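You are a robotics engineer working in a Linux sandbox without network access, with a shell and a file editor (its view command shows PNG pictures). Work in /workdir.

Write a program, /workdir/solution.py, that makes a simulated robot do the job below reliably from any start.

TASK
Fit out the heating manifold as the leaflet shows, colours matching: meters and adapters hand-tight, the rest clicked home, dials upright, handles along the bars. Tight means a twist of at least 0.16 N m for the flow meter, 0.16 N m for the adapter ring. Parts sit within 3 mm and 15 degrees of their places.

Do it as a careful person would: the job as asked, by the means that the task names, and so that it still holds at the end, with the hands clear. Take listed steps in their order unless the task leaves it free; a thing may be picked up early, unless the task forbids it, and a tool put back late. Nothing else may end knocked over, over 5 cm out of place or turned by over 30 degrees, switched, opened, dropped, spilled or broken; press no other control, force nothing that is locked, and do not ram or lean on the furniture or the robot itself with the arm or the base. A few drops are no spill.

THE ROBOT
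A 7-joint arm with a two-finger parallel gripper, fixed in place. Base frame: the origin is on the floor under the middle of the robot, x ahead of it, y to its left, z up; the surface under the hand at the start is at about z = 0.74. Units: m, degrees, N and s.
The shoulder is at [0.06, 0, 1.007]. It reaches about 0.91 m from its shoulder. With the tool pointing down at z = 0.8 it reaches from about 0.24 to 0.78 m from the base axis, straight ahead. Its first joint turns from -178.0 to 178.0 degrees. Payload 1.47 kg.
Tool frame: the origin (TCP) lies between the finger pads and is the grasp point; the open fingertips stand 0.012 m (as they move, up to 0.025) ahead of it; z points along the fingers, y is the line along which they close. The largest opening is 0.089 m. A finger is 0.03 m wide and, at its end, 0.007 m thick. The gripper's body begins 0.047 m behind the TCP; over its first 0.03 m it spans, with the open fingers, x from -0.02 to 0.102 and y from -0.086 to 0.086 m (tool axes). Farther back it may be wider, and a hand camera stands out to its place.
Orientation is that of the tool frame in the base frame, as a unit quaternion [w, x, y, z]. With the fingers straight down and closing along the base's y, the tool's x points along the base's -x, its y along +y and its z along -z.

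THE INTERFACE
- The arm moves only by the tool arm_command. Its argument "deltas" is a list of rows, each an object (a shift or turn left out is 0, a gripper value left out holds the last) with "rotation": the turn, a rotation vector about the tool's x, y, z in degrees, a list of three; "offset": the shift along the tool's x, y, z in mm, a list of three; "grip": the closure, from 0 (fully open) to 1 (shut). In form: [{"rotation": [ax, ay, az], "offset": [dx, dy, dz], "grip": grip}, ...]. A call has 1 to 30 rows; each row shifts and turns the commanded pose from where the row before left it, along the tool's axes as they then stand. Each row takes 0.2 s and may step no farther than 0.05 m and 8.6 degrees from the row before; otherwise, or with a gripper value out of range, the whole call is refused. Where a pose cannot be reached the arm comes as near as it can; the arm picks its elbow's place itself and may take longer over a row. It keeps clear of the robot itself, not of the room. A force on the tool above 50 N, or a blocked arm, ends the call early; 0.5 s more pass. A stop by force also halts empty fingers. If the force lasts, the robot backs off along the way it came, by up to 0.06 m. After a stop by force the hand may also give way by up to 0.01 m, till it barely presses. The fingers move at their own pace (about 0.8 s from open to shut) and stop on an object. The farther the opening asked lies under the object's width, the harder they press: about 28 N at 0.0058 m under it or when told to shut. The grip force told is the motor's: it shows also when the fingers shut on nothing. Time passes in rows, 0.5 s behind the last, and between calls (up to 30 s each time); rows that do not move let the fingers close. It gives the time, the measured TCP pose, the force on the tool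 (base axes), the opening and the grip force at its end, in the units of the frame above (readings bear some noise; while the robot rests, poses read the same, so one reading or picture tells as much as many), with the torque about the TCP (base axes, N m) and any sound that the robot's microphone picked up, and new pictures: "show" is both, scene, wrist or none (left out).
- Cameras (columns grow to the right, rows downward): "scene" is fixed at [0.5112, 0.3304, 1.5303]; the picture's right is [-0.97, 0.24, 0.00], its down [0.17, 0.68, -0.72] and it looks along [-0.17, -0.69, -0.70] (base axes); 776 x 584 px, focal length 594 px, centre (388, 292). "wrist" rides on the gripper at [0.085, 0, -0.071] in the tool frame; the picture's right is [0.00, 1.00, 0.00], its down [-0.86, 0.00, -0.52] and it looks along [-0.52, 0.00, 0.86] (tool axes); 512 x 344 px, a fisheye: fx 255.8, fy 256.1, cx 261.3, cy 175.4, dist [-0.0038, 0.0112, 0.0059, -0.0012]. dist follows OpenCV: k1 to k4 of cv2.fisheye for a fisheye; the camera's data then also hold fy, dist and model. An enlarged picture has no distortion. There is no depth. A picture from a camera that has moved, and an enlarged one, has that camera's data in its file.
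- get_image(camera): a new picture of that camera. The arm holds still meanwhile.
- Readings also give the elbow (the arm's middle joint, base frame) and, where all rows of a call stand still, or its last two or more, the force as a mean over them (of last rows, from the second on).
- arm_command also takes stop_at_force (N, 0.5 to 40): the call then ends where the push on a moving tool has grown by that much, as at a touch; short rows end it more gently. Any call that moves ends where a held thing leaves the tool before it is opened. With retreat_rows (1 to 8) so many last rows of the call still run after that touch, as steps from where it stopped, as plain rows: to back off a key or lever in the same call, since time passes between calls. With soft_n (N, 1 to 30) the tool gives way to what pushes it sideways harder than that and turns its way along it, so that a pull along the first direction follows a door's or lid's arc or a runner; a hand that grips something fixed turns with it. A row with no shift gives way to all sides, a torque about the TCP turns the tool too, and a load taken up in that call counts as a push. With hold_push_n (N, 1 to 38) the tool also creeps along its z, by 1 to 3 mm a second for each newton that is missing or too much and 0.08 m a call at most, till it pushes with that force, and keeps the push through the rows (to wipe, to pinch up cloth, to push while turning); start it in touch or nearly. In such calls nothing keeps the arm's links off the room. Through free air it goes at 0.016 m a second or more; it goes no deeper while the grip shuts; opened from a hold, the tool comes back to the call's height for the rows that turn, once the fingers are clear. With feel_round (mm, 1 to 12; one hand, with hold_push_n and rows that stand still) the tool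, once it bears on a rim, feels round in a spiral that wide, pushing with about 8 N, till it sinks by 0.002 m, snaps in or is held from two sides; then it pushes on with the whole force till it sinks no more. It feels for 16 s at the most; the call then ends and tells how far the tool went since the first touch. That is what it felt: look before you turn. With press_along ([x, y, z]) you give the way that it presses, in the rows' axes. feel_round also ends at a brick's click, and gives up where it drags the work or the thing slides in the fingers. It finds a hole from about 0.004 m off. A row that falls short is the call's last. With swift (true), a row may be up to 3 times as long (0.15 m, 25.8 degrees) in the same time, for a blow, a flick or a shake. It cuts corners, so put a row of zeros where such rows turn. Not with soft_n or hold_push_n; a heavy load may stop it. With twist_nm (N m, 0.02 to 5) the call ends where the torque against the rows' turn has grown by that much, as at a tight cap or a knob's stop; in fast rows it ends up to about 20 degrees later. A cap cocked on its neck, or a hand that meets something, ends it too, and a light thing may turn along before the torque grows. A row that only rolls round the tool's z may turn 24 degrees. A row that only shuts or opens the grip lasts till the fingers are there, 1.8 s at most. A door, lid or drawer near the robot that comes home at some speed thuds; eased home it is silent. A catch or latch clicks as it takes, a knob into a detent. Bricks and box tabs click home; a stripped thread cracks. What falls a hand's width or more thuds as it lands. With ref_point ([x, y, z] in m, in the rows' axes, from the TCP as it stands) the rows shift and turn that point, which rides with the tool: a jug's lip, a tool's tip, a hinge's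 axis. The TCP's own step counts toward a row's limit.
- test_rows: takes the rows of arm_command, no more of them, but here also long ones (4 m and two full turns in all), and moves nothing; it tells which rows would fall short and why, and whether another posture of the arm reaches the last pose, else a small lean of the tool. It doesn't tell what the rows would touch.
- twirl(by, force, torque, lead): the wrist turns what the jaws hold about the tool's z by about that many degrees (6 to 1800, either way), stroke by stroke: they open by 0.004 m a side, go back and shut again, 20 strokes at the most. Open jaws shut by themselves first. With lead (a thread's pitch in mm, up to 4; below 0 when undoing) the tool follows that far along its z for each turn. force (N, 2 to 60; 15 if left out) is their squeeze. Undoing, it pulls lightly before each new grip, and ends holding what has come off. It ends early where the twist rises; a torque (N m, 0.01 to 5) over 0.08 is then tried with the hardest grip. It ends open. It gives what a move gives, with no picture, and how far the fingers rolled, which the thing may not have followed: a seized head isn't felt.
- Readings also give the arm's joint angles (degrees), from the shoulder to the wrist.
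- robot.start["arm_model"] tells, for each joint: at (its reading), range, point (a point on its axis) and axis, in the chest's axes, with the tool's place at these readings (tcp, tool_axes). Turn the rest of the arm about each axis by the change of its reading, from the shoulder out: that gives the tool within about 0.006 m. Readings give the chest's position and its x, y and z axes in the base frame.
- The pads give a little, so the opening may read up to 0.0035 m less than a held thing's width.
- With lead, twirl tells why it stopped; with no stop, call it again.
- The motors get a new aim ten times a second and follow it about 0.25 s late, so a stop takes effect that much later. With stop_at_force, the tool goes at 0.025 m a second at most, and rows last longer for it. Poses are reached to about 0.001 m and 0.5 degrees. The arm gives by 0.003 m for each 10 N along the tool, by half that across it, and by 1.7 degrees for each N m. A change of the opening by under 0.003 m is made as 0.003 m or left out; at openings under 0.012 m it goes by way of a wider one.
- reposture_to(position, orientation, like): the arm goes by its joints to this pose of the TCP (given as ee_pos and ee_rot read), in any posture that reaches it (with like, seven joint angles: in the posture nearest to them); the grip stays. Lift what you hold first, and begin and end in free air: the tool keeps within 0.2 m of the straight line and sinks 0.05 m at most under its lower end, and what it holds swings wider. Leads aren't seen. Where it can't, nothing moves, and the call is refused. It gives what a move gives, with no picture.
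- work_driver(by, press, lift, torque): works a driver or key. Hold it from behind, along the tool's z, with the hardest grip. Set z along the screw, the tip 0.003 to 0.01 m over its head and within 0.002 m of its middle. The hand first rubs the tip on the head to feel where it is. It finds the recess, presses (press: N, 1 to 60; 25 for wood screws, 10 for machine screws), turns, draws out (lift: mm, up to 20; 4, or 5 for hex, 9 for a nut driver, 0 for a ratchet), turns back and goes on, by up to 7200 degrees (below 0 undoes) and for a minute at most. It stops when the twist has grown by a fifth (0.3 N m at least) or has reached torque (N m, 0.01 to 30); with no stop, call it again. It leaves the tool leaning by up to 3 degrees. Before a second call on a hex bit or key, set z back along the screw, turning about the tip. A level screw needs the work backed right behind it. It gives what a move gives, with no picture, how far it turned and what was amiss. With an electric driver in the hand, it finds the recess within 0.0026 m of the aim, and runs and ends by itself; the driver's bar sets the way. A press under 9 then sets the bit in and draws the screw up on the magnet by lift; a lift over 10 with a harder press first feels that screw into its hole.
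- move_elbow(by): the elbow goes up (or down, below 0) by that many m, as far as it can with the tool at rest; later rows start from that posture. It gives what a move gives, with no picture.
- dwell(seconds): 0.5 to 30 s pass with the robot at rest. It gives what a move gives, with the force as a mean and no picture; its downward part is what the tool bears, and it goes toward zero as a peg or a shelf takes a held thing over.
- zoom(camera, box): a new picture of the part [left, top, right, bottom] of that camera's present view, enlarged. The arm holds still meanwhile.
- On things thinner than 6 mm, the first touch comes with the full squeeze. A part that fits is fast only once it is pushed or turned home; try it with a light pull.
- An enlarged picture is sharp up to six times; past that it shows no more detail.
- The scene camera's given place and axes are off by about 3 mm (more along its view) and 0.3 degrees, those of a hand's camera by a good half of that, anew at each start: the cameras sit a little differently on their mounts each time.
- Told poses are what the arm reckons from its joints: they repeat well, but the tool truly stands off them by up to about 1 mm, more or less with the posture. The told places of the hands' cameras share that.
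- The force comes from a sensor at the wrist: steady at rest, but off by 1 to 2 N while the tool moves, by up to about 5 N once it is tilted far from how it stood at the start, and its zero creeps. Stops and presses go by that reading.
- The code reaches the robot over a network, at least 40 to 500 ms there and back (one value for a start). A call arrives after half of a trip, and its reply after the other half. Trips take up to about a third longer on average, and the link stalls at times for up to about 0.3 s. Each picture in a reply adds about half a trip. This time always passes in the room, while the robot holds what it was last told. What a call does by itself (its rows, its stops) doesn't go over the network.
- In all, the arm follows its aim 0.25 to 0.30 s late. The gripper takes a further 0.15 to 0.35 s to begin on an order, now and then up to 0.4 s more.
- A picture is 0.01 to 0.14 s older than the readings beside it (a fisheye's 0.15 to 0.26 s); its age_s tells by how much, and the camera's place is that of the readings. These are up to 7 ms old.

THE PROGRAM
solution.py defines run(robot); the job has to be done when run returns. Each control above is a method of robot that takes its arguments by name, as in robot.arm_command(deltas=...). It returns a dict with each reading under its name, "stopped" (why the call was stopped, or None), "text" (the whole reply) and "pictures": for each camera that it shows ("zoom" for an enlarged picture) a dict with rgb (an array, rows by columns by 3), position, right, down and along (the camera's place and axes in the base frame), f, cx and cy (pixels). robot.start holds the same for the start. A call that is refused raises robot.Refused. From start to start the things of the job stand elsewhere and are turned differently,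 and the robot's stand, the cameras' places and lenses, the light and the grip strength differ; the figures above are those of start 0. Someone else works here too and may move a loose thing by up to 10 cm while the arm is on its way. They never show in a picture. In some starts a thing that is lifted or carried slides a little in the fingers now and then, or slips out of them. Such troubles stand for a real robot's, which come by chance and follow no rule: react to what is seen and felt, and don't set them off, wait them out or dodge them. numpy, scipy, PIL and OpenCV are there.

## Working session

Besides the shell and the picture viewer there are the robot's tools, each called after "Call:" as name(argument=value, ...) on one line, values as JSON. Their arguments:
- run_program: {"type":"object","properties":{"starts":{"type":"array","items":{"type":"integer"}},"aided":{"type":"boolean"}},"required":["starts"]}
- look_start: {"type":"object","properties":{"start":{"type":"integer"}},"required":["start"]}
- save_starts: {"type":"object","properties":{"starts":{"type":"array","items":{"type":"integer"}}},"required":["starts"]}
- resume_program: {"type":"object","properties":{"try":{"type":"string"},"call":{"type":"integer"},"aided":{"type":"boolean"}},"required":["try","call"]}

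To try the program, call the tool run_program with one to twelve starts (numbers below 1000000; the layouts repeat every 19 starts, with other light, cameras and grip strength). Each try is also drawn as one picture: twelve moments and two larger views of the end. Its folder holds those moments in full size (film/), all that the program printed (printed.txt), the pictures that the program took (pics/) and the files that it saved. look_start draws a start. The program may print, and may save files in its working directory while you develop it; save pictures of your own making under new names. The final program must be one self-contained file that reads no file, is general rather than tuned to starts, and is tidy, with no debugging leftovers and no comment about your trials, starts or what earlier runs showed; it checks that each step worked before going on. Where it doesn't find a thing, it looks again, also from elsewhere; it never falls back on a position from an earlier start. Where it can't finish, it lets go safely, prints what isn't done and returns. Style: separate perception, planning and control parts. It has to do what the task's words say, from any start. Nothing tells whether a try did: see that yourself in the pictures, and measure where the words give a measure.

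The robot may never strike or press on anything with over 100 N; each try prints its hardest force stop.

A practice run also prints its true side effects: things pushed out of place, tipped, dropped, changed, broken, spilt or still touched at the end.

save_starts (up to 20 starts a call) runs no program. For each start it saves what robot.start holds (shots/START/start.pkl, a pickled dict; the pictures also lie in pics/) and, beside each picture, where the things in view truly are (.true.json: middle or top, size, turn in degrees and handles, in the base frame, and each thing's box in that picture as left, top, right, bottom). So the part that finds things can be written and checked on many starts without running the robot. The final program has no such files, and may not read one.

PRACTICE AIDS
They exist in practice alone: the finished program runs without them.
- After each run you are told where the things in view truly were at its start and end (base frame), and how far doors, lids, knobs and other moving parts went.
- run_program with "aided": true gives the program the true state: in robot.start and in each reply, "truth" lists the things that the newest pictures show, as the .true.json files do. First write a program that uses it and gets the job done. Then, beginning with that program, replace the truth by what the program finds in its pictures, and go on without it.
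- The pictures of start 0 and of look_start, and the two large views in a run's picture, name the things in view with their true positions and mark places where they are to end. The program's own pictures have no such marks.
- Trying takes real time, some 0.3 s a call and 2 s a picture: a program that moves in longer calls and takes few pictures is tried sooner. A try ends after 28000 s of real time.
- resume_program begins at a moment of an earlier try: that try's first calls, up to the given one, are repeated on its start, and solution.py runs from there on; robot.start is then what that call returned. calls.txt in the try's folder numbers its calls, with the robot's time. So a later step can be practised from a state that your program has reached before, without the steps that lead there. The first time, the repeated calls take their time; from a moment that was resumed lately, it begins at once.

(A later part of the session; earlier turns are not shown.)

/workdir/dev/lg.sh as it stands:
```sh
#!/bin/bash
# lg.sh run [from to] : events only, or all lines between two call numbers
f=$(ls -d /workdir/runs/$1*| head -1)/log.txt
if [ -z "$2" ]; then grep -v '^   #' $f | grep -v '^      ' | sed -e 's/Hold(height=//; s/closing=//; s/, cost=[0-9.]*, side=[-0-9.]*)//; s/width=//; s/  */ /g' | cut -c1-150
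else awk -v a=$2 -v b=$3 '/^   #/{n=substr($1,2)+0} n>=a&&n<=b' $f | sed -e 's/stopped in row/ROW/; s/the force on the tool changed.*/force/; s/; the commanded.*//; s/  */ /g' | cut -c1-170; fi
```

```bash
cd /workdir/dev; echo 62; ./lg.sh 023_start62 660 676; echo 66; ./lg.sh 023_start66 474 490; echo 67; ./lg.sh 023_start67 311 326;  echo 71; ./lg.sh 023_start71 336 350; echo 63;  ./lg.sh 023_start63 786 800
```

```text
62
 #660 t1288 n=13 g=89 [-356. -251.1 118.2] F [-0.2 -0.1 -0.2] Mz 0.02 w88.8 j7 -122 
 #661 t1290 repostu [-356.8 -251.3 118.4] F [-0.3 -0.3 0.1] Mz 0.03 w88.8 j7 -133 
 #662 t1291 n=2 [-354.5 -250.9 119.3] F [-0.5 -0.6 0.1] Mz 0.02 w88.8 j7 -133 
 #663 zoom
 sight purple actuator [-355.2 -250.8 24.9] lean 0 m0.61 moved 0.3 TRUE-est [-0.1 0.6 0. ] tilt 0 yaw -118.0(est 90)
 #664 t1295 n=2 g=58 [-355.5 -250.8 119.7] F [ 0.3 -0.6 0.1] Mz 0.03 w57.5 j7 -133 
 #665 t1296 n=2 [-355. -251.2 119.8] F [ 0. -0.2 0.4] Mz 0.02 w57.5 j7 -132 
 #666 t1301 stop_=5 n=21 [-355. -250.8 39.7] F [-0.1 -0.4 0. ] Mz 0.02 w57.5 j7 -132 
 #667 t1303 n=1 g=0 [-355.1 -250.8 39.9] F [-0. -0.5 0.3] Mz 0.02 w0.0 j7 -132 
 #668 t1305 n=1 g=58 [-355.1 -250.8 39.9] F [-0. -0.5 0.3] Mz 0.02 w57.5 j7 -132 
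SETBACK the purple actuator does not lie between the fingers as expected call 668
 #669 t1307 stop_=12 n=8 [-354.7 -250.7 69.4] F [-0.1 -0.4 0.1] Mz 0.01 w57.5 j7 -132 
 #670 t1309 n=7 [-354.7 -251.4 176.7] F [-0.2 -0.2 -0.2] Mz 0.02 w57.5 j7 -133 
 #671 t1312 n=11 g=89 [-306.7 -226.4 233.4] F [-0.4 -0.1 0.4] Mz 0.01 w88.3 j7 -86 
 #672 t1313 n=2 [-306.8 -226.4 233.3] F [-0.5 0. 0.6] Mz -0.01 w88.3 j7 -86 
 #673 zoom
SEAT purple actuator on the return bar at 62 mm call 673 t 1313.1
 #674 t1318 n=8 g=89 [-275.8 -257.5 200.7] F [-0.3 -0.4 0.1] Mz 0.02 w88.3 j7 -109 
 #675 t1320 n=6 [-276.2 -257. 120.4] F [-0.2 -0.3 0.3] Mz 0.03 w88.3 j7 -108 
 #676 zoom
 sight purple actuator [-275.4 -256.9 24.9] lean 0 m0.63 moved 0.5 TRUE-est [0.2 0. 0. ] tilt 0 yaw -118.0(est 90)
66
 #474 t1029 n=28 g=89 [331.2 16.7 104.5] F [ 0.6 -0.3 -0.2] Mz -0.01 w88.8 j7 63 
 #475 t1030 repostu [331.7 16.6 104.6] F [0.2 0. 0.5] Mz -0.01 w88.8 j7 76 
 #476 t1031 n=2 [330.1 18.8 105.2] F [ 0.4 -0.6 -0.2] Mz -0.01 w88.8 j7 77 
 #477 zoom
 sight adapter ring [330.3 18.5 9.5] lean 0 m0.64 moved 0.4 
 #478 t1035 n=2 g=58 [330.1 18.7 105.3] F [ 0.3 -0.3 0. ] Mz -0.01 w57.9 j7 76 
 #479 t1036 n=2 [330.4 17.9 106.3] F [ 0.4 -0.6 0.2] Mz -0.01 w57.9 j7 76 
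 #480 t1041 stop_=5 n=21 [330.5 18. 25.8] F [ 0.3 -0.6 0.1] Mz -0.01 w57.9 j7 76 
 #481 t1043 n=1 g=0 [330.5 18. 25.9] F [ 0.3 -0.5 0.2] Mz -0.01 w0.0 j7 76 
 #482 t1044 n=1 g=58 [330.5 18. 25.9] F [ 0.3 -0.5 0.2] Mz -0.01 w58.4 j7 76 
SETBACK the adapter ring does not lie between the fingers as expected call 482
 #483 t1047 stop_=12 n=8 [330.6 18.2 55.8] F [ 0. -0.3 0.2] Mz -0.01 w58.4 j7 76 
 #484 t1049 n=7 [331.6 17.8 173.6] F [ 0.4 -0.4 0.4] Mz -0.01 w58.4 j7 76 
 #485 t1052 n=12 g=89 [300.9 -28.1 233.2] F [-0.2 -0.5 -0.4] Mz 0.03 w88.3 j7 2 
 #486 t1053 n=2 [300.9 -26.6 233.7] F [ 0. -0.5 -0.4] Mz 0.02 w88.3 j7 2 
 #487 zoom
SEAT adapter ring on the return bar at -62 mm call 487 t 1052.9
 #488 t1058 n=6 g=89 [396. -45.7 181.3] F [ 0.3 -0.3 0. ] Mz 0.0 w88.3 j7 20 
 #489 t1059 n=5 [394.8 -45.3 105.2] F [ 0.1 -0.5 0.3] Mz -0.01 w88.3 j7 20 
 #490 zoom
 sight adapter ring [396. -45.5 9.5] lean 0 m0.63 moved 0.5 TRUE-est [-0.1 0.4 -0.5] tilt 0 yaw -100.0(est 90)
67
 #311 t699 n=18 g=89 [ 59.5 112.3 161.3] F [-0.1 0.5 0.2] Mz 0.0 w88.9 j7 -16 
 #312 t700 n=4 [ 58.6 111.8 108.3] F [0.1 0.3 0.1] Mz -0.01 w88.9 j7 -16 
 #313 zoom
 sight locking collar [ 58.1 110.1 7.9] lean 0 m0.76 moved 1.0 TRUE-est [-0.6 0.3 0. ] tilt 0 yaw 108.0(est 90)
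 #314 t706 n=2 g=48 [ 58.3 112.5 109.3] F [-0.1 0.5 0.1] Mz 0.0 w47.6 j7 -16 
 #315 t707 n=2 [ 57.8 113.5 108.1] F [-0.1 0.5 0.4] Mz -0.01 w47.6 j7 -16 
 #316 t712 stop_=5 n=20 [ 58.4 112.7 31.3] F [-0.1 0.1 2.7] Mz 0.01 w47.6 j7 -16 
 #317 t714 n=1 g=0 [ 57.4 112.9 29.9] F [-0.2 0.1 1.4] Mz -0.02 w0.0 j7 -16 
 #318 t715 n=1 g=48 [ 57.4 112.8 29.6] F [ 0.2 0.1 -0. ] Mz -0.02 w47.6 j7 -16 
SETBACK the locking collar does not lie between the fingers as expected call 318
 #319 t717 stop_=12 n=8 [ 57.9 112.8 59.7] F [-0.1 0.3 0.1] Mz -0.01 w47.6 j7 -16 
 #320 t720 n=7 [ 58.1 111.1 175.6] F [-0.1 0.4 0.2] Mz 0.0 w47.6 j7 -16 
 #321 t722 n=6 g=89 [ 42.4 62.3 234.2] F [-0.1 0.4 0.3] Mz -0.03 w88.9 j7 -2 
 #322 t723 n=2 [ 42.8 61.5 232.8] F [0.1 0.3 0.2] Mz -0.03 w88.9 j7 -2 
 #323 zoom
SEAT locking collar on the flow bar at -62 mm call 323 t 722.9
 #324 t728 n=5 g=89 [ -2.9 124.5 185.7] F [0.2 0.3 0.2] Mz -0.01 w88.9 j7 16 
 #325 t730 n=5 [ -2.1 125.6 107.9] F [0.1 0.6 0.4] Mz -0.01 w88.9 j7 16 
 #326 zoom
 sight locking collar [ -2.3 125.8 7.9] lean 0 m0.68 moved 0.3 TRUE-est [-0.2 0.5 -0. ] tilt 0 yaw 70.0(est 90)
71
 #336 t772 n=6 g=89 [ 226.4 -238.8 192.5] F [ 0.8 -0.3 -0.9] Mz 0.0 w88.9 j7 -1 
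 #337 t774 n=6 [ 225. -238.7 108.7] F [ 0.9 -0.4 -0.7] Mz 0.01 w88.9 j7 -1 
 #338 zoom
 sight locking collar [ 223.7 -242.3 7.9] lean 0 m0.69 moved 0.8 TRUE-est [-0.7 -0.6 0. ] tilt 0 yaw 120.0(est 90)
 #339 t779 n=2 g=48 [ 227.6 -239.3 108.9] F [ 1.1 0. -1.2] Mz 0.01 w48.1 j7 -2 
 #340 t780 n=2 [ 225.6 -239.4 108.8] F [ 1. -0.2 -0.6] Mz 0.01 w48.1 j7 -1 
 #341 t785 stop_=5 n=21 [ 225.8 -239.3 28.5] F [ 0.6 -0.1 -1. ] Mz 0.0 w48.1 j7 -3 
 #342 t787 n=1 g=0 [ 226.2 -238.3 28.8] F [ 0.7 0.1 -0.8] Mz 0.0 w0.0 j7 -3 
 #343 t789 n=1 g=48 [ 226.2 -238.4 28.7] F [ 0.8 0.1 -0.7] Mz 0.0 w47.6 j7 -3 
SETBACK the locking collar does not lie between the fingers as expected call 343
 #344 t791 stop_=12 n=8 [ 226.1 -238.6 59.7] F [ 0.9 0.2 -0.8] Mz 0.01 w47.6 j7 -2 
 #345 t794 n=7 [ 225.6 -239.1 163.9] F [ 1.2 -0.1 -0.5] Mz 0.01 w47.6 j7 -1 
 #346 t797 n=14 g=89 [ 267.6 -273.8 233.7] F [ 0.2 -0.2 -1.2] Mz 0.02 w88.9 j7 -114 
 #347 t799 n=2 [ 267.6 -273.7 233.6] F [ 0.2 -0.3 -1. ] Mz 0.03 w88.9 j7 -114 
 #348 zoom
SEAT locking collar on the flow bar at -62 mm call 348 t 798.6
 #349 t818 n=14 g=89 [ 183.6 -294.7 170.4] F [ 0.9 0.2 -0.2] Mz 0.03 w88.9 j7 -1 
 #350 t820 n=5 [ 184.8 -294. 110. ] F [ 0.9 0.2 -0.9] Mz 0.02 w88.9 j7 -1 
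63
 #786 t1456 n=2 [-400.9 -75.2 120.8] F [ 0.1 0.4 -0.1] Mz 0.0 w25.7 j7 -29 
 #787 t1460 stop_=5 n=20 [-401.2 -74.6 40.9] F [ 0.1 0.4 -0.2] Mz 0.01 w25.7 j7 -28 
 #788 t1461 n=1 g=0 [-401.2 -74.7 40.9] F [ 0.1 0.4 -0.2] Mz 0.01 w9.9 j7 -28 
 #789 zoom
 inhand first [-0.4 -0.1 0. -0. 0. 0.2] m0.60 lean 0 TRUE-est [ 1.3 -0.6 0.3] tilt 0 yaw -121.0(est -121) call 789
 took Hold(height=22, width=10, closing='y', dip=6, cost=0.0, side=0.0, skew=0.0) tilt 0 lean None cost -1.4 open 26 call 789
 #790 t1463 n=3 [-400.5 -74.2 69. ] F [ 0.1 0.3 -0.6] Mz -0.01 w9.9 j7 -28 
 #791 t1467 n=18 [-165.6 44. 176.6] F [ 0. 0.4 -0.4] Mz 0.01 w9.9 j7 -86 
 #792 t1468 n=2 [-166. 45.7 177.8] F [ 0. 0.3 -0.5] Mz -0.01 w9.9 j7 -86 
 #793 zoom
 inhand SLID [-3. 0.1 5.1 -0. 0.6 0.1] m0.86 lean 0 TRUE-est [-2.3 -0.9 5.2] tilt 0 yaw -90.0(est -90) call 793
SETBACK the red handle has slid in the fingers call 793
 #794 t1471 stop_=12 n=8 [-166.2 45.2 207.8] F [ 0. 0.3 -0.7] Mz -0.01 w9.9 j7 -86 
 #795 t1475 n=16 [-299.9 -87.9 76.6] F [ 0. 0.5 -0.5] Mz 0.0 w9.9 j7 -52 
 #796 t1476 n=2 [-299.3 -88.7 77.5] F [-0.1 0.5 -0.5] Mz 0.01 w9.9 j7 -52 
 #797 zoom
 inhand m1.00 lean 0 TRUE-est [-1.8 -0.5 5.7] tilt 1 yaw -105.0(est -105) call 797
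 #798 t1477 n=2 [-299.6 -88.7 73.5] F [ 0.1 0.5 -0.6] Mz 0.0 w9.9 j7 -52 
 #799 t1479 stop_=5 n=6 [-299.2 -89. 50.1] F [-0.2 0.6 -0.3] Mz 0.0 w9.9 j7 -53 
 #800 t1483 stop_=2.5 n=28 [-299. -88.4 41. ] F [-0.5 0.4 0.2] Mz 0.01 w9.9 j7 -53 ROW 14: force
```

```bash
cd /workdir/dev; export OMP_NUM_THREADS=1; cat t_held.py; python3 t_held.py 023_start63:789 023_start63:793 023_start63:797; grep -n "def as_slid" -B45 -A45 ../src/c_perception.py
```

```text
# t_held.py run:call ... crops round the TCP
from rl import *
ims=[]
for a in sys.argv[1:]:
    n,k=a.split(':'); R=Run(n); k=int(k); k=max(j for j in R.files if j<=k); v=R.view(k); at=mapped(R.tool(k),[0,0,25])
    im=crop(v,draw(v,[],2),2,at,110,300); cv2.putText(im,'%s #%d'%(n[4:],k),(5,18),0,0.6,(0,255,0),2); ims.append(im)
while len(ims)%4: ims.append(0*ims[0])
cv2.imwrite('/workdir/view/m.png',np.vstack([np.hstack(ims[i:i+4]) for i in range(0,len(ims),4)]))
309-    """The part moved, in the frame `pivot`, so that its edges fit the view."""
310-    back = inv(view.pose)
311-    steps, found = fit_edges([view], part.kind.shape, lambda steps, _: back @ nudged(part.pose, steps, pivot), spread, gates)
312-    return Part(part.kind, nudged(part.pose, steps, pivot), found)
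313-
314-
315-def with_dial_read(view, part):
316-    """The part; a thermometer turned so that the coloured field of its dial lies toward its -y."""
317-    if part.kind not in THERMOMETERS.values():
318-        return part
319-    angles = np.arange(0, 360, 4)
320-    spokes = mapped(part.pose @ turn(z=angles), grid([0], -np.arange(6, 12.1, 1), [part.kind.height]))
321-    share = view.sample(view.colours[COLOURS.index(part.kind.colour)], view.project(spokes)).mean(1)
322-    pull = np.maximum(share - share.max() / 4, 0) @ np.exp(1j * np.radians(angles))
323-    return Part(part.kind, part.pose @ turn(z=np.angle(pull, deg=True)), part.match)
324-
325-
326-def agreement(view, kind, poses, most=400):
327-    """For poses near the first, how well a part's edges and colours agree with the view."""
328-    area, whole = colour_match(view, view.colours, kind.shape.skin, poses, most)
329-    return edge_match(view, kind.shape, poses) + 0.3 * area / whole
330-
331-
332-def rating(view, part):
333-    """How well a part whose pose has been refined agrees with the view."""
334-    return agreement(view, part.kind, part.pose[None])[0] + 0.5 * part.match
335-
336-
337-def as_pinched(view, part, pinch):
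338-    """The part as the fingers have shut on it; `pinch` is the tool's frame at the line between the pads.
339-
340-    A collar may turn out to lie the other way round."""
341-    def best_near(pose):
342-        poses = nudged(pose, steps[np.argsort(norm(steps, axis=1))], pinch)
343-        return refined(view, Part(part.kind, poses[agreement(view, part.kind, poses).argmax()]), pinch, [1, 0.6, 0.2, 0.15, 0.2, 0.5])
344-
345-    steps = grid(np.arange(-4, 4.1, 0.5), np.arange(-1, 1.1, 0.5), [0], [0], [0], [0])
346-    seen = best_near(part.pose)
347-    if part.kind is COLLAR:
348-        over = best_near(part.pose @ shift(z=COLLAR.height) @ turn(x=180))
349-        if rating(view, over) > rating(view, seen) + 0.07:
350-            return over
351-    return seen
352-
353-
354:def as_slid(view, part, pinch):
355-    """The held part if it has slid, or swung about the line between the pads, and else None."""
356-    def merit(guess):
357-        return rating(view, guess) - 0.007 * norm(steps_of(inv(part.pose) @ guess.pose)[3:])
358-
359-    slides = grid(np.arange(-9, 9.1, 1.5), [0], np.arange(-9, 15.1, 1.5), [0], [0], [0])
360-    slides = slides[np.argsort(norm(slides, axis=1))]
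361-    guesses = []
362-    for swing in np.arange(-48, 49, 4):
363-        poses = nudged(part.pose, slides + swing * np.eye(6)[4], pinch)
364-        scores = agreement(view, part.kind, poses) - 0.002 * norm(slides, axis=1) - 0.0005 * abs(swing)
365-        guesses.append((scores.max() + (swing == 0), Part(part.kind, poses[scores.argmax()])))
366-    guesses = [guess for _, guess in sorted(guesses, key=lambda guess: -guess[0])[:5]]
367-    slid = max((refined(view, guess, pinch, [1.5, 0.3, 1.5, 0.3, 3, 0.5]) for guess in guesses), key=merit)
368-    steady = refined(view, part, pinch, [0.2, 0.2, 0.2, 0.15, 0.2, 0.3])
369-    before, after = (view.project(mapped(guess.pose, part.kind.extremes)) for guess in (part, slid))
370-    way = norm(after - before, axis=1).max() * norm(part.middle - view.eye) / view.focal[0]
371-    return slid if way > 1.2 and merit(slid) > merit(steady) + 0.08 + 0.1 / way else None
372-
373-
374-def find_on_seat(view, seat, manifold):
375-    """The part that stands on a seat or is perched there askew, or None."""
376-    kind = seat.kind
377-    middles = grid(np.arange(-10, 11, 2), np.arange(-10, 11, 2), np.arange(seat.home, seat.mouth + 6, 2.5) + kind.height / 2)
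378-    middles = mapped(seat.pose(manifold, 0), middles[np.argsort(norm(middles[:, :2], axis=1), kind="stable")])
379-
380-    def best_place(attitude):
381-        poses = moved_to(attitude, middles) @ shift(z=-kind.height / 2)
382-        scores = agreement(view, kind, poses, 80)
383-        return scores.max(), Part(kind, poses[scores.argmax()])
384-
385-    def best_places(attitudes, count):
386-        return [part for _, part in sorted(map(best_place, attitudes), key=lambda entry: -entry[0])[:count]]
387-
388-    upright, = best_places(manifold @ turn(z=np.arange(0, 180, 10) if kind.shape.blocks else [0]), 1)
389-    tilts = grid(np.arange(-60, 61, 10), np.arange(-60, 61, 10))
390-    tilts = tilts[norm(tilts, axis=1) < 65]
391-    guesses = [upright] + best_places(upright.pose @ turn(x=tilts[:, 0], y=tilts[:, 1]), 4)
392-    part = max((refined(view, guess, guess.pivot(), [1.5, 1.5, 2, 4, 4, 4], (1, 0.7, 0.5, 0.4, 0.4)) for guess in guesses), key=partial(rating, view))
393-    (area,), (whole,) = colour_match(view, view.colours, kind.shape.skin, part.pose[None])
394-    return with_dial_read(view, part) if part.match > 0.66 and area > 0.4 * whole else None
395-
396-
397-def refit_manifold(view, manifold):
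398-    """The manifold's pose as the arm reckons it in its present posture."""
399-    back = inv(view.pose)
```

View /workdir/view/m.png

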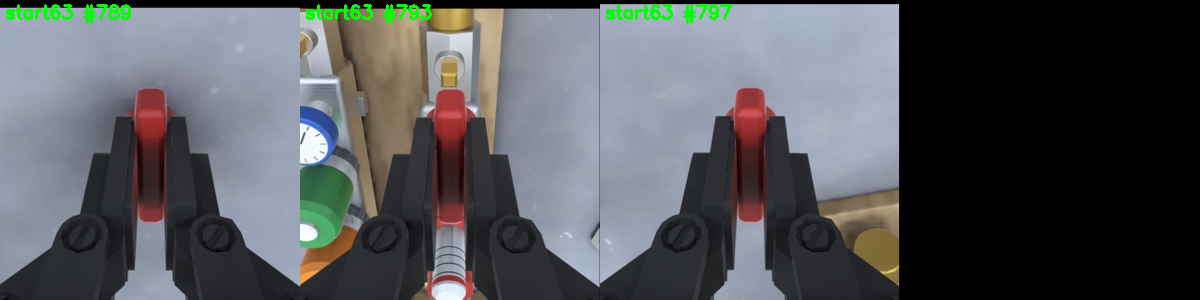

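```bash
cd /workdir; sed -n 1,270p src/d_planning.py
```

```text
# =============================================================================
# Planning
# =============================================================================

def hand_pose(heading, tilt):
    """The tool pointing down with its x at that heading, its fingers then swung toward it."""
    return turn(z=heading) @ turn(x=180) @ turn(y=tilt)


def heading_of(tool):
    return bearing(tool[..., :3, 1]) + 90


def alike(pose, poses, within):
    """Which poses lie within that many millimetres and degrees of the one."""
    steps = steps_of(inv(pose) @ poses)
    return (norm(steps[..., :3], axis=-1) < within) & (norm(steps[..., 3:], axis=-1) < within)


@lru_cache(maxsize=None)
def hand_points(*openings):
    """Points on the hand, in the tool's frame, with the fingers at each of these openings."""
    fingers = [block.surface(4 if block.half[2] == 20 else 8) for opening in openings for block in finger_blocks(opening)]
    return np.concatenate(fingers + [block.grown(1).surface(12) for block in HAND_BODY] + [block.grown(4).surface(9) for block in HAND_CAMERA])


@lru_cache(maxsize=None)
def hand_extremes(opening):
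    return extremes(hand_points(opening))


class Kinematics:
    """The arm's joints, and the postures in which it is to work."""
    LOWEST = np.array([-170, -70, -45, 29, -115, -60, -166])
    HIGHEST = np.array([170, 110, 45, 148, 115, 140, 166])
    EASE = np.array([1, 1, 0.08, 1, 1, 1, 1])

    def __init__(self, start):
        model, chest = start["arm_model"], np.eye(4)
        chest[:3, :3] = np.transpose(start["chest axes"])
        chest[:3, 3] = 1000 * np.array(start["chest position"])
        self.rest = np.array(model["at"])
        self.points = mapped(chest, 1000 * np.array(model["point"]))
        self.axes = unit(np.array(model["axis"]) @ chest[:3, :3].T)
        self.tool = chest @ motion(np.append(1000 * np.array(model["tcp"]), Rotation.from_matrix(
            np.transpose(model["tool_axes"])).as_rotvec(degrees=True)))
        self.shoulder = self.points[0]

    def forward(self, joints):
        """For rows of joint angles: the tool's poses, and the joints' places and axes."""
        frame = np.tile(np.eye(4), (len(joints), 1, 1))
        points, axes = [], []
        for point, axis, angles in zip(self.points, self.axes, (joints - self.rest).T):
            points.append(mapped(frame, point))
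            axes.append(frame[:, :3, :3] @ axis)
            joint = motion(np.outer(angles, np.append(np.zeros(3), axis)))
            joint[:, :3, 3] = point - joint[:, :3, :3] @ point
            frame = frame @ joint
        return frame @ self.tool, np.stack(points, 1), np.stack(axes, 1)

    def solve(self, tools):
        """Joint angles for the tool's poses, and whether they reach them."""
        azimuth = bearing(tools[:, :3, 3] - self.shoulder)
        joints = np.tile([0.0, 15, 0, 75, 0, 60, 0], (len(tools), 1))
        joints[:, 0], joints[:, 6] = azimuth, wrap(azimuth - heading_of(tools))
        for _ in range(24):
            joints = np.clip(joints, self.LOWEST, self.HIGHEST)
            reached, points, axes = self.forward(joints)
            askew = np.degrees(np.cross(reached[:, :3, :3], tools[:, :3, :3], axis=1).sum(2) / 2)
            misses = np.concatenate([tools[:, :3, 3] - reached[:, :3, 3], 5 * askew], 1)
            if np.abs(misses).max() < 0.05:
                break
            effects = np.concatenate([np.radians(np.cross(axes, reached[:, None, :3, 3] - points)), 5 * axes], 2)
            eased = effects * self.EASE[:, None]
            step = (eased @ np.linalg.solve(effects.swapaxes(1, 2) @ eased + 0.02 * np.eye(6), misses[..., None]))[..., 0]
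            joints += step / np.maximum(1, np.abs(step).max(1, keepdims=True) / 20)
        return np.clip(joints, self.LOWEST, self.HIGHEST), norm(misses, axis=1) < 1

    def underside(self, joints):
        """Points under the wrist, its housing and the forearm."""
        _, points, axes = self.forward(joints)
        offsets = np.concatenate([grid(np.arange(0, 300, 50), [0]), grid([0, 50, 100], [45])])
        centres = points[:, 5, None] - offsets @ axes[:, 4:6]
        ball = 58 * unit(grid(np.linspace(-1, 1, 5), np.linspace(-1, 1, 5), [-0.5]))
        return (centres[:, :, None] + ball).reshape(len(joints), -1, 3)


class Relief:
    """A map, to the millimetre, of how high things stand on the table."""
    SIZE, CORNER = (1100, 1600), (800, 500)

    def __init__(self, manifold, blocks):
        self.to_map = shift(*self.CORNER) @ inv(manifold)
        self.heights = np.zeros(self.SIZE, np.uint16)
        self.widened = {}
        for block in sorted(blocks, key=lambda block: block.top):
            corners = mapped(turn(z=np.arange(0, 360, 15)), [1, 0, 0]) if block.round else grid([-1, 1], [-1, 1], [0])[[0, 1, 3, 2]]
            outline = mapped(self.to_map @ block.pose, corners * block.half)[:, :2]
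            cv2.fillConvexPoly(self.heights, np.round(16 * outline).astype(np.int32), int(np.ceil(block.top - TABLE)), shift=4)

    def read(self, image, points):
        cells = np.round(mapped(self.to_map, points.reshape(-1, 3))).astype(int)
        return image[np.clip(cells[:, 1], 0, self.SIZE[0] - 1), np.clip(cells[:, 0], 0, self.SIZE[1] - 1)].reshape(points.shape[:-1])

    def lift(self, points, margin):
        """How far each set of points would have to rise to keep that margin from all things."""
        if margin not in self.widened:
            wide = cv2.dilate(self.heights, cv2.getStructuringElement(cv2.MORPH_ELLIPSE, (2 * margin + 1,) * 2))
            self.widened[margin] = np.where(wide > 0, wide + margin, 0).astype(np.uint16)
        return (TABLE + self.read(self.widened[margin], points) - points[..., 2]).max(-1)

    def free_radius(self, points):
        return self.read(cv2.distanceTransform((self.heights == 0).astype(np.uint8), cv2.DIST_L2, 3), points)


@dataclass
class Grasp:
    """The tool's pose at a part, and how the part then lies between the fingers."""
    tool: np.ndarray
    carried: Part
    hold: Hold
    opening: float
    cost: float
    lean: float = None  # the lean at which the part is to be set down, unless it goes to its seat

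    @property
    def square(self):
        """Whether the part lies along the tool, and deep enough between the fingers to be fitted."""
        depth = finger_reach(self.hold.width) - mapped(self.carried.pose, self.hold.point)[2]
        return lean_of(self.carried.pose) > 176 and 1 < depth < self.hold.dip + 4


class Planner:
    """Chooses grasps, places on the table, viewpoints and routes."""
    HOVER, CARRY = 80.0, 28.0  # how high over the table the empty hand and a carried part are kept
    TILTS = np.arange(-44, 65, 4.0)
    CRAMP = {9: 0.0, 5: 0.7, 3: 2.0, 2: 4.5, 1: 8.0, 0: 16.0}  # what it costs to have only that margin
    EXTRA_MOVE, MAKESHIFT = 4.0, 14.0

    def __init__(self, kinematics, bench):
        self.kinematics, self.bench = kinematics, bench
        self.joints = np.zeros(7)
        self.shunned, self.favoured = [], None

    @contextlib.contextmanager
    def trying(self, pose):
        """Shuns a pose from now on if what is done with it fails."""
        try:
            yield
        except Setback:
            self.shunned.append(pose)
            raise

    def relief(self, without=(), more=()):
        """The heights of all things on the bench, without some loose parts or seats and with more seats filled."""
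        seats = [seat for seat in self.bench.seats if seat.filled or seat in more]
        parts = [part for part in self.bench.loose if part not in without]
        parts += [Part(seat.kind, seat.pose(self.bench.manifold)) for seat in seats if seat not in without]
        return Relief(self.bench.manifold, self.bench.fixtures() + [block for part in parts for block in part.obstacles()])

    def cramp(self, relief, points):
        """The cost of how near each set of points comes to things."""
        costs = np.full(len(points), np.inf)
        left = np.flatnonzero(relief.lift(points, 0) <= 0)
        for margin, cost in self.CRAMP.items():
            clear = relief.lift(points[left], margin) <= 0
            costs[left[clear]] = cost
            left = left[~clear]
        return costs

    def strain(self, relief, tools, rises=(0, 55, 110)):
        """The cost of the arm's posture at each pose, which it must be able to rise from smoothly."""
        joints, reached = self.kinematics.solve(np.concatenate([shift(z=rise) @ tools for rise in rises]))
        joints = joints.reshape(len(rises), len(tools), -1)
        reached = reached.reshape(len(rises), -1).all(0) & (joints[..., 3].max(0) < Kinematics.HIGHEST[3] - 3)
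        reached &= (np.abs(np.diff(joints, axis=0)) < 35).all((0, 2))
        joints = joints[0]
        reached &= relief.lift(self.kinematics.underside(joints), 9) <= 0
        elbow, forearm, wrist, roll = joints[:, 3], np.abs(joints[:, 4]), joints[:, 5], np.abs(joints[:, 6])
        costs = (0.002 * np.abs(joints - self.joints).max(1) + ramp(elbow, 125, 146) + ramp(elbow, 50, 30) + ramp(roll, 135, 166)
                 + ramp(forearm, 50, 115) + 2 * ramp(wrist, 25, 0) * ramp(forearm, 10, 50))
        for shunned in self.shunned:
            costs += 3 * alike(shunned, tools, 25)
        return np.where(reached, costs, np.inf)

    def assess(self, relief, tools, openings, costs, part=None):
        """Adds the costs of the hand's room and of the arm's posture, as far as a pose may still be the best."""
        points = hand_points(*openings)
        shut, spread = (fingers[fingers[:, 2] > -50][::2] for fingers in map(hand_points, sorted(openings)))
        order = np.argsort(costs)[:np.isfinite(costs).sum()]
        totals = np.full(len(tools), np.inf)
        for batch in batches(order, 100):
            if not len(batch) or costs[batch[0]] > totals.min():
                break
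            sums = costs[batch] + self.cramp(relief, mapped(tools[batch], points))
            for block, (fingers, room) in itertools.product(part.kind.hull if part else (), ((spread, 1.5), (shut, -3.5))):
                sums[block.at(part.pose).distance(mapped(tools[batch], fingers)).min(1) < room] = np.inf
            fine = np.isfinite(sums)
            if fine.any():
                totals[batch[fine]] = sums[fine] + self.strain(relief, tools[batch[fine]])
        return totals

    @staticmethod
    def headings(part, hold):
        """The tool's headings at which the fingers close as the hold asks."""
        axis = part.pose[:3, {"x": 0, "y": 1}.get(hold.closing, 2)]
        if hold.closing == "across":
            return np.arange(0, 360, 10.0) if abs(axis[2]) > 0.97 else bearing(axis) + hold.skew + np.array([0, 180])
        return bearing(axis) + hold.skew + np.array([-90, 90]) if abs(axis[2]) < 0.35 else np.zeros(0)

    def skewed_holds(self, part):
        """Makeshift holds for a part that the fingers cannot line up with."""
        for hold, skew in itertools.product(part.kind.holds, (-15, 15, -30, 30, -45)):
            headings = self.headings(part, hold)
            if len(headings) == 2:
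                along, across, _ = mapped(turn(z=-headings[0] - skew) @ moved_to(part.pose, np.zeros(3)), part.kind.outline - hold.point).T
                width = 2 * np.ceil(np.abs(across[np.abs(along) < 18]).max())
                yield replace(hold, width=width, skew=skew, cost=hold.cost + abs(skew) / 15)

    @staticmethod
    def stances(kind, carried, width, lean):
        """For parts held so: the tool's best tilt for setting them down at that lean, and its cost."""
        tilts = np.arange(-50, 65.0)
        ups = hand_pose(0, tilts)[:, 2, :3].T
        lowest = np.concatenate([(mapped(batch, kind.extremes) @ ups).min(1) for batch in batches(carried, 100)])
        room = (hand_extremes(width) @ ups).min(0) - lowest
        miss = np.abs(np.degrees(np.arccos(np.clip(carried[:, :3, 2] @ ups, -1, 1))) - lean) / (kind.wobble if lean == 0 else 12)
        if kind.shape.blocks:
            miss += np.degrees(np.abs(carried[:, :3, 0] @ ups)) / 8
        costs = 2 * miss ** 2 + 30 * np.maximum(miss - 1, 0) + 3 * np.maximum(1.5 - room, 0) + (tilts / 50) ** 4
        return tilts[costs.argmin(1)], costs.min(1)

    def pinches(self, part, hold, tilts, lean=None):
        """The tool's poses for taking a part by that hold off a bare table, and their costs.

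        With `lean`, it has to be possible to set the part down so."""
        headings = self.headings(part, hold)
        slides = [0] if len(tilts) == 1 else [-11, -6, 0, 6, 11] if len(headings) > 2 else [-11, -8, -4, 0, 4, 8, 11]
        if not len(headings):
            return np.zeros((0, 4, 4)), np.zeros(0)
        heading, tilt, slide, dip = grid(headings, tilts, slides, np.unique(np.minimum([3.5, 5.5, 7.5, 20], hold.dip))).T
        tools = moved_to(hand_pose(heading, tilt), mapped(part.pose, hold.point)) @ shift(x=slide, z=dip - finger_reach(hold.width))
        costs = hold.cost + 0.012 * slide ** 2 + 7 * (1 / dip - 1 / hold.dip) + (tilt / 50) ** 2
        fine = mapped(tools, hand_extremes(hold.width))[..., 2].min(-1) > TABLE + 1.5
        tools, costs = tools[fine], costs[fine]
        if lean is not None and abs(lean - lean_of(part.pose)) > 20:
            costs += self.stances(part.kind, inv(tools) @ part.pose, hold.width, lean)[1]
        return tools[costs < 15], costs[costs < 15]

    def best_grasp(self, part, relief, hold, tools, costs):
        """The best of these pinches among the things round the part; its cost is infinite if none will do."""
        eyes = (shift(z=self.HOVER) @ tools @ LENS)[:, None, :3, 3]
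        costs = costs + 3 * (relief.lift(part.middle + (eyes - part.middle) * np.linspace(0.1, 1, 40)[:, None], 3) > 0)
        if self.favoured is not None:
            costs -= 1.5 * alike(self.favoured, tools, 9)
        options = []
        for gap, cost in ((8, 0), (5, 0.8), (3, 2.5)):
            opening = min(hold.width + 2 * gap, WIDEST)
            totals = self.assess(relief, tools, (hold.width, opening), costs + cost, part)
            best = totals.argmin()
            options.append(Grasp(tools[best], Part(part.kind, inv(tools[best]) @ part.pose), hold, opening, totals[best]))
            if totals[best] < costs.min() + cost + 1.5:
                break
        return min(options, key=lambda grasp: grasp.cost)

    def seat_costs(self, seat):
        """For the tool's headings at a seat, in steps of 5 degrees on the manifold: the cost of working there."""
        hold = seat.kind.holds[0]
        tools = seat.pose(self.bench.manifold, seat.home + hold.tcp_height) @ hand_pose(np.arange(0, 360, 5), 0)
        relief = self.relief([seat, seat.on])
```

```bash
cd /workdir; sed -n 270,520p src/d_planning.py
```

```text
        relief = self.relief([seat, seat.on])
        points = hand_points(hold.width, hold.width + 8)
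        points = np.where(points[:, 2:] > 15, points - 4 * UP, points)[np.hypot(points[:, 0], points[:, 1]) > 16]
        return self.cramp(relief, mapped(tools, points)) + self.strain(relief, tools)

    def seat_heading(self, seat, costs, carried):
        """For parts held so: the tool's best heading on the manifold for fitting them, and its cost."""
        if not seat.kind.facings:
            return np.full(len(carried), 5.0 * costs.argmin()), np.full(len(carried), costs.min())
        headings = np.array(seat.kind.facings) - bearing((hand_pose(0, 0) @ carried)[:, :3, 0])[:, None]
        options = costs[np.round(headings / 5).astype(int) % 72]
        return headings[np.arange(len(carried)), options.argmin(1)], options.min(1)

    def sweep(self, seat):
        """The headings on the manifold between which the tool can turn a part on its seat, the greater first."""
        costs = self.seat_costs(seat)
        ahead = bearing(seat.pose(self.bench.manifold)[:3, 3] - self.kinematics.shoulder) - bearing(self.bench.manifold[:3, 0])
        headings = 5 * np.round(ahead / 5) + np.arange(-150, 151, 5)
        runs = [list(run) for free, run in itertools.groupby(headings, lambda heading: costs[int(heading / 5) % 72] < 4) if free]
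        if not runs:
            raise Setback("there is no room to turn it")
        run = max(runs, key=len)
        return run[-1], run[0]

    def fitting_heading(self, seat, carried):
        """The tool's heading on the manifold at which to bring a part held so onto its seat."""
        if seat.screwed:
            return self.sweep(seat)[0]
        (heading,), (cost,) = self.seat_heading(seat, self.seat_costs(seat), carried.pose[None])
        if not np.isfinite(cost):
            raise Setback("there is no room for the hand at the seat")
        return heading

    def retaking_heading(self, seat, part):
        """The tool's heading on the manifold at which to take hold of a part that stands on its seat."""
        if seat.screwed:
            return self.sweep(seat)[0]
        headings = self.headings(part, seat.kind.holds[0]) - bearing(self.bench.manifold[:3, 0])
        return headings[self.seat_costs(seat)[np.round(headings / 5).astype(int) % 72].argmin()]

    def move_for(self, part, seat, relief=None, forward_only=False):
        """The grasp that best brings the part nearer to being fitted, or None.

        It is taken to its seat, or set down more upright, or just shifted to an easier place."""
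        kind, now = part.kind, lean_of(part.pose)
        relief = relief or self.relief([part])
        ways = []
        if now < 8:
            tools, costs = self.pinches(part, kind.holds[0], [0])
            at_seat = self.seat_costs(seat)
            if len(tools):
                ways.append((kind.holds[0], None, tools, costs + self.seat_heading(seat, at_seat, inv(tools) @ part.pose)[1] - at_seat.min()))

        def add_ways(lean, further, holds=kind.holds):
            for hold in holds:
                tools, costs = self.pinches(part, hold, self.TILTS, lean)
                if len(tools):
                    ways.append((hold, lean, tools, costs + further + self.EXTRA_MOVE))

        def best_of(ways, best):
            for hold, lean, tools, costs in sorted(ways, key=lambda way: way[3].min()):
                if costs.min() + 0.5 < (best.cost if best else np.inf):
                    grasp = self.best_grasp(part, relief, hold, tools, costs)
                    if grasp.cost < (best.cost if best else np.inf):
                        best, grasp.lean = grasp, lean
            return best

        for lean in kind.rests:
            if lean < now - 30 or lean == 0 and now >= 8:
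                add_ways(lean, 8 * (lean > 0))
        best = best_of(ways, None)
        ideal = min((costs.min() for *_, costs in ways), default=10)
        for further, holds in () if forward_only else ((ideal, kind.holds), (ideal + self.MAKESHIFT, self.skewed_holds(part))):
            if best is None or best.cost > further + self.EXTRA_MOVE:
                ways = []
                add_ways(min(kind.rests, key=lambda lean: abs(lean - now)), further, holds)
                best = best_of(ways, best)
        return best

    def effort(self, part, without=(), more=()):
        """The cost of a part's next move on the bench as `relief` changes it."""
        grasp = self.move_for(part, self.bench.seat_for(part.kind), self.relief([part, *without], more))
        return grasp.cost if grasp else 100.0

    def next_part(self, seat):
        """The loose part to be fetched for a seat."""
        def cost(part):
            failures = sum(norm(pose[:2, 3] - part.middle[:2]) < 40 for pose in self.shunned)
            way = norm(part.middle - seat.pose(self.bench.manifold)[:3, 3])
            return way / 300 + (not part.upright) + 2 * failures + 3 * ramp(part.match, 0.42, 0.3)

        return min(self.bench.of_kind(seat.kind), key=cost)

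    def hindrance(self, part):
        """A loose part that is worth moving to get at this one, or None."""
        near = [other for other in self.bench.loose if other is not part and norm(other.middle - part.middle) < 170]
        effort = self.effort(part) if near else 0
        if effort < 14 or self.effort(part, near) > effort - 8:
            return None
        costs = [self.effort(part, [other]) + self.effort(other) + norm(other.middle - part.middle) / 20 for other in near]
        return near[np.argmin(costs)]

    def to_be_shut_in(self, seat):
        """A loose part for this seat that will be much harder to grasp when the seats before it are filled, or None."""
        earlier = self.bench.seats[:self.bench.seats.index(seat)]
        for part in self.bench.of_kind(seat.kind):
            if min(norm((part.middle - other.pose(self.bench.manifold)[:3, 3])[:2]) for other in earlier or [seat]) < 190:
                others = [other for other in self.bench.loose if other is not part]
                later = self.effort(part, others, earlier)
                if later > 12 and later > self.effort(part, others) + 5:
                    return part
        return None

    def way_out(self, tool, grasp):
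        """The shift that best brings a part, just grasped, out from under the pipes."""
        pipes = Relief(self.bench.manifold, self.bench.pipework())
        shifts = grid(np.arange(-36, 37, 2), np.arange(-36, 37, 2), [0])[:, None]
        part = mapped(tool @ grasp.carried.pose, grasp.carried.kind.outline[::3])
        covered = (pipes.lift((part + shifts)[:, :, None], 1) > 0).mean(1)
        blocked = pipes.lift(mapped(tool, hand_points(grasp.hold.width)[::3]) + shifts, 0) > 0
        return shifts[np.argmin(covered + blocked + norm(shifts[:, 0], axis=1) / 2000), 0]

    def hover(self, tool, opening):
        """A pose over this one at which the fingers can stand that wide."""
        return shift(z=max(self.HOVER, self.relief().lift(mapped(tool, hand_points(opening)), 15))) @ tool

    def attainable(self, carried, width, lean):
        """That lean if a part held so can be set down at it, or else the one at which it best can."""
        return min(carried.kind.rests, key=lambda rest: self.stances(carried.kind, carried.pose[None], width, rest)[1][0] + 15 * (rest != lean))

    def hazard(self, points):
        """How readily a part that falls at each point ends over the edge, among the pipes or out of reach."""
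        level = mapped(inv(self.bench.manifold), points) * [1, 1, 0]
        reach = norm((points - self.kinematics.shoulder)[:, :2], axis=1)
        return 2.5 * ramp(BENCH.distance(level), -170, -60) + 2 * ramp(WOODWORK[0].distance(level), 40, 0) + 2 * ramp(reach, 640, 760)

    def spots(self, relief, near):
        """Open places on the table well within reach, the best first, with their costs."""
        spots = mapped(self.bench.manifold, grid(np.arange(-520, 480, 15), np.arange(-255, 100, 15), [0]))
        reach, free = norm((spots - self.kinematics.shoulder)[:, :2], axis=1), relief.free_radius(spots)
        costs = 4 * ramp(free, 95, 40) + norm((spots - near)[:, :2], axis=1) / 250 + ramp(np.abs(reach - 470), 60, 160) + self.hazard(spots)
        costs[(free < 42) | (reach < 330) | (reach > 640)] = np.inf
        chosen = []
        while len(chosen) < 12 and np.isfinite(costs.min()):
            chosen.append((spots[costs.argmin()], costs.min()))
            costs[norm(spots - chosen[-1][0], axis=1) < 55] = np.inf
        return chosen

    def lowered(self, carried, width, lean, heading, spot):
        """The tool's poses at which a held part touches the table over a spot at that lean."""
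        tilt = self.stances(carried.kind, carried.pose[None], width, lean)[0][0]
        tools = hand_pose(heading, tilt)
        points = np.concatenate([mapped(carried.pose, carried.kind.extremes), hand_extremes(width)])
        lowest = mapped(hand_pose(0, tilt), points)[:, 2].min()
        return moved_to(tools, (spot - mapped(tools, carried.middle)) * [1, 1, 0] + UP * (TABLE - lowest))

    def placing(self, carried, width, lean, seat, near):
        """The tool's pose for setting a held part down where it can best be taken further."""
        relief = self.relief()
        spots = self.spots(relief, near)
        if not spots:
            raise Setback("there is no room on the table")
        headings = np.arange(0, 360, 15.0)
        tools = np.concatenate([self.lowered(carried, width, lean, headings, spot) for spot, _ in spots])
        costs = self.assess(relief, shift(z=1) @ tools, (width, min(width + 16, WIDEST)), np.repeat([cost for _, cost in spots], len(headings)))
        best = (np.inf, None)
        for index in np.argsort(costs)[:min(30, np.isfinite(costs).sum())]:
            if costs[index] + (self.EXTRA_MOVE + 3.5) * (lean > 0) + 1.5 > best[0]:
                break
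            placed = Part(carried.kind, tools[index] @ carried.pose)
            placed.pose = came_to_rest(placed, lean)
            onward = self.move_for(placed, seat, relief, forward_only=True)
            best = min(best, (costs[index] + (onward.cost if onward else 50), tools[index]), key=lambda option: option[0])
        if best[1] is None:
            raise Setback("no place on the table can be reached")
        return best[1]

    def viewpoint(self, target, height, tilts=(21, 35, 50), offsets=(0, 70, 140, 220)):
        """A pose of the tool from which the hand camera looks down on a point."""
        inward = unit((self.kinematics.shoulder - target) * [1, 1, 0])
        rows = grid(bearing(-inward) + np.arange(-90, 91, 30), tilts, offsets)
        cameras = moved_to(hand_pose(rows[:, 0], rows[:, 1]) @ LENS, target + UP * height + rows[:, 2:] * inward)
        tools = cameras @ inv(LENS)
        seen = mapped(inv(cameras), target)
        relief = self.relief()
        costs = (rows[:, 2] / 60 + np.abs(rows[:, 0] - bearing(-inward)) / 90 + norm(unit(seen)[:, :2] - [0, -0.17], axis=1) * 4
                 + self.strain(relief, tools, [0]) + np.where(relief.lift(mapped(tools, hand_points(WIDEST)), 15) > 0, np.inf, 0))
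        if not np.isfinite(costs.min()):
            raise Setback("the place cannot be looked at")
        return tools[costs.argmin()]

    @staticmethod
    def raised(relief, poses, points, floor, slope):
        """The poses at the least heights that keep their points clear, with no steeper slopes between them."""
        points = mapped(poses, points)
        needed = poses[:, 2, 3] + np.maximum(relief.lift(points, 15), TABLE + floor - points[..., 2].min(1))
        needed[[0, -1]] = np.maximum(needed[[0, -1]], poses[[0, -1], 2, 3])
        way = np.append(0, np.cumsum(norm(np.diff(points[:, ::20, :2], axis=0), axis=2).max(1)))
        heights = (needed - slope * np.maximum(np.abs(way[:, None] - way) - 15, 0)).max(1)
        return shift(z=heights - poses[:, 2, 3]) @ poses

    def risk(self, poses, carried):
        """The harm to be feared from a part's falling somewhere on the way."""
        places = mapped(poses, carried.middle)
        lengths = norm(steps_of(inv(poses[:-1]) @ poses[1:]) * [1, 1, 1, 2, 2, 2], axis=1)
        return lengths @ ((0.5 + self.hazard(places)) * (40 + places[:, 2] - TABLE))[1:]

    def passable(self, poses):
        joints, reached = self.kinematics.solve(poses[::5])
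        return reached.all() and np.abs(np.diff(joints, axis=0)).max() < 40

    def route(self, start, goal, points, carried=None):
        """Poses that lead from straight above the start to straight above the goal and keep the tool's points clear.

        A part is carried low, and the way on which its fall would do the least harm."""
        target, reached = self.kinematics.solve(goal[None])
        if not reached[0]:
            raise Setback("the place is out of reach")
        shares = np.linspace(0, 1, 121)[:, None]
        joints = self.joints + shares * (target - self.joints)
        arc = self.kinematics.forward(joints)[0]
        points = np.concatenate([np.tile(points, (len(arc), 1, 1)), mapped(inv(arc), self.kinematics.underside(joints))], 1)
        arc = arc @ motion((1 - shares) * steps_of(inv(arc[0]) @ start) + shares * steps_of(inv(arc[-1]) @ goal))
        chord = (goal - start)[:3, 3]
        bows = [moved_to(arc, start[:3, 3] + shares * (chord + (1 - shares) * bow * np.cross(UP, chord))) for bow in (0, 0.6, -0.6, 1.2, -1.2)]
        relief = self.relief()
        ways = (self.raised(relief, way, points, *((self.CARRY, 1) if carried else (self.HOVER, 0.3))) for way in [arc] + bows)
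        if carried:
            ways = sorted(ways, key=lambda way: self.risk(way, carried))
        return next(filter(self.passable, ways), self.raised(relief, arc, points, self.HOVER, 0.3))

    def swing_room(self, joints, points):
        """How far the tool has to rise before the arm can go to these joint angles."""
        poses = self.kinematics.forward(np.linspace(self.joints, joints, 15))[0]
        return self.relief().lift(mapped(poses, points), 15).max() + 12


def came_to_rest(part, lean):
    """The pose that a part takes on the table when it is let go near that lean."""
    pose = nudged(part.pose, [0, 0, 0, 0, lean - lean_of(part.pose), 0], part.pivot())
    return shift(z=TABLE - mapped(pose, part.kind.outline)[:, 2].min()) @ pose
```

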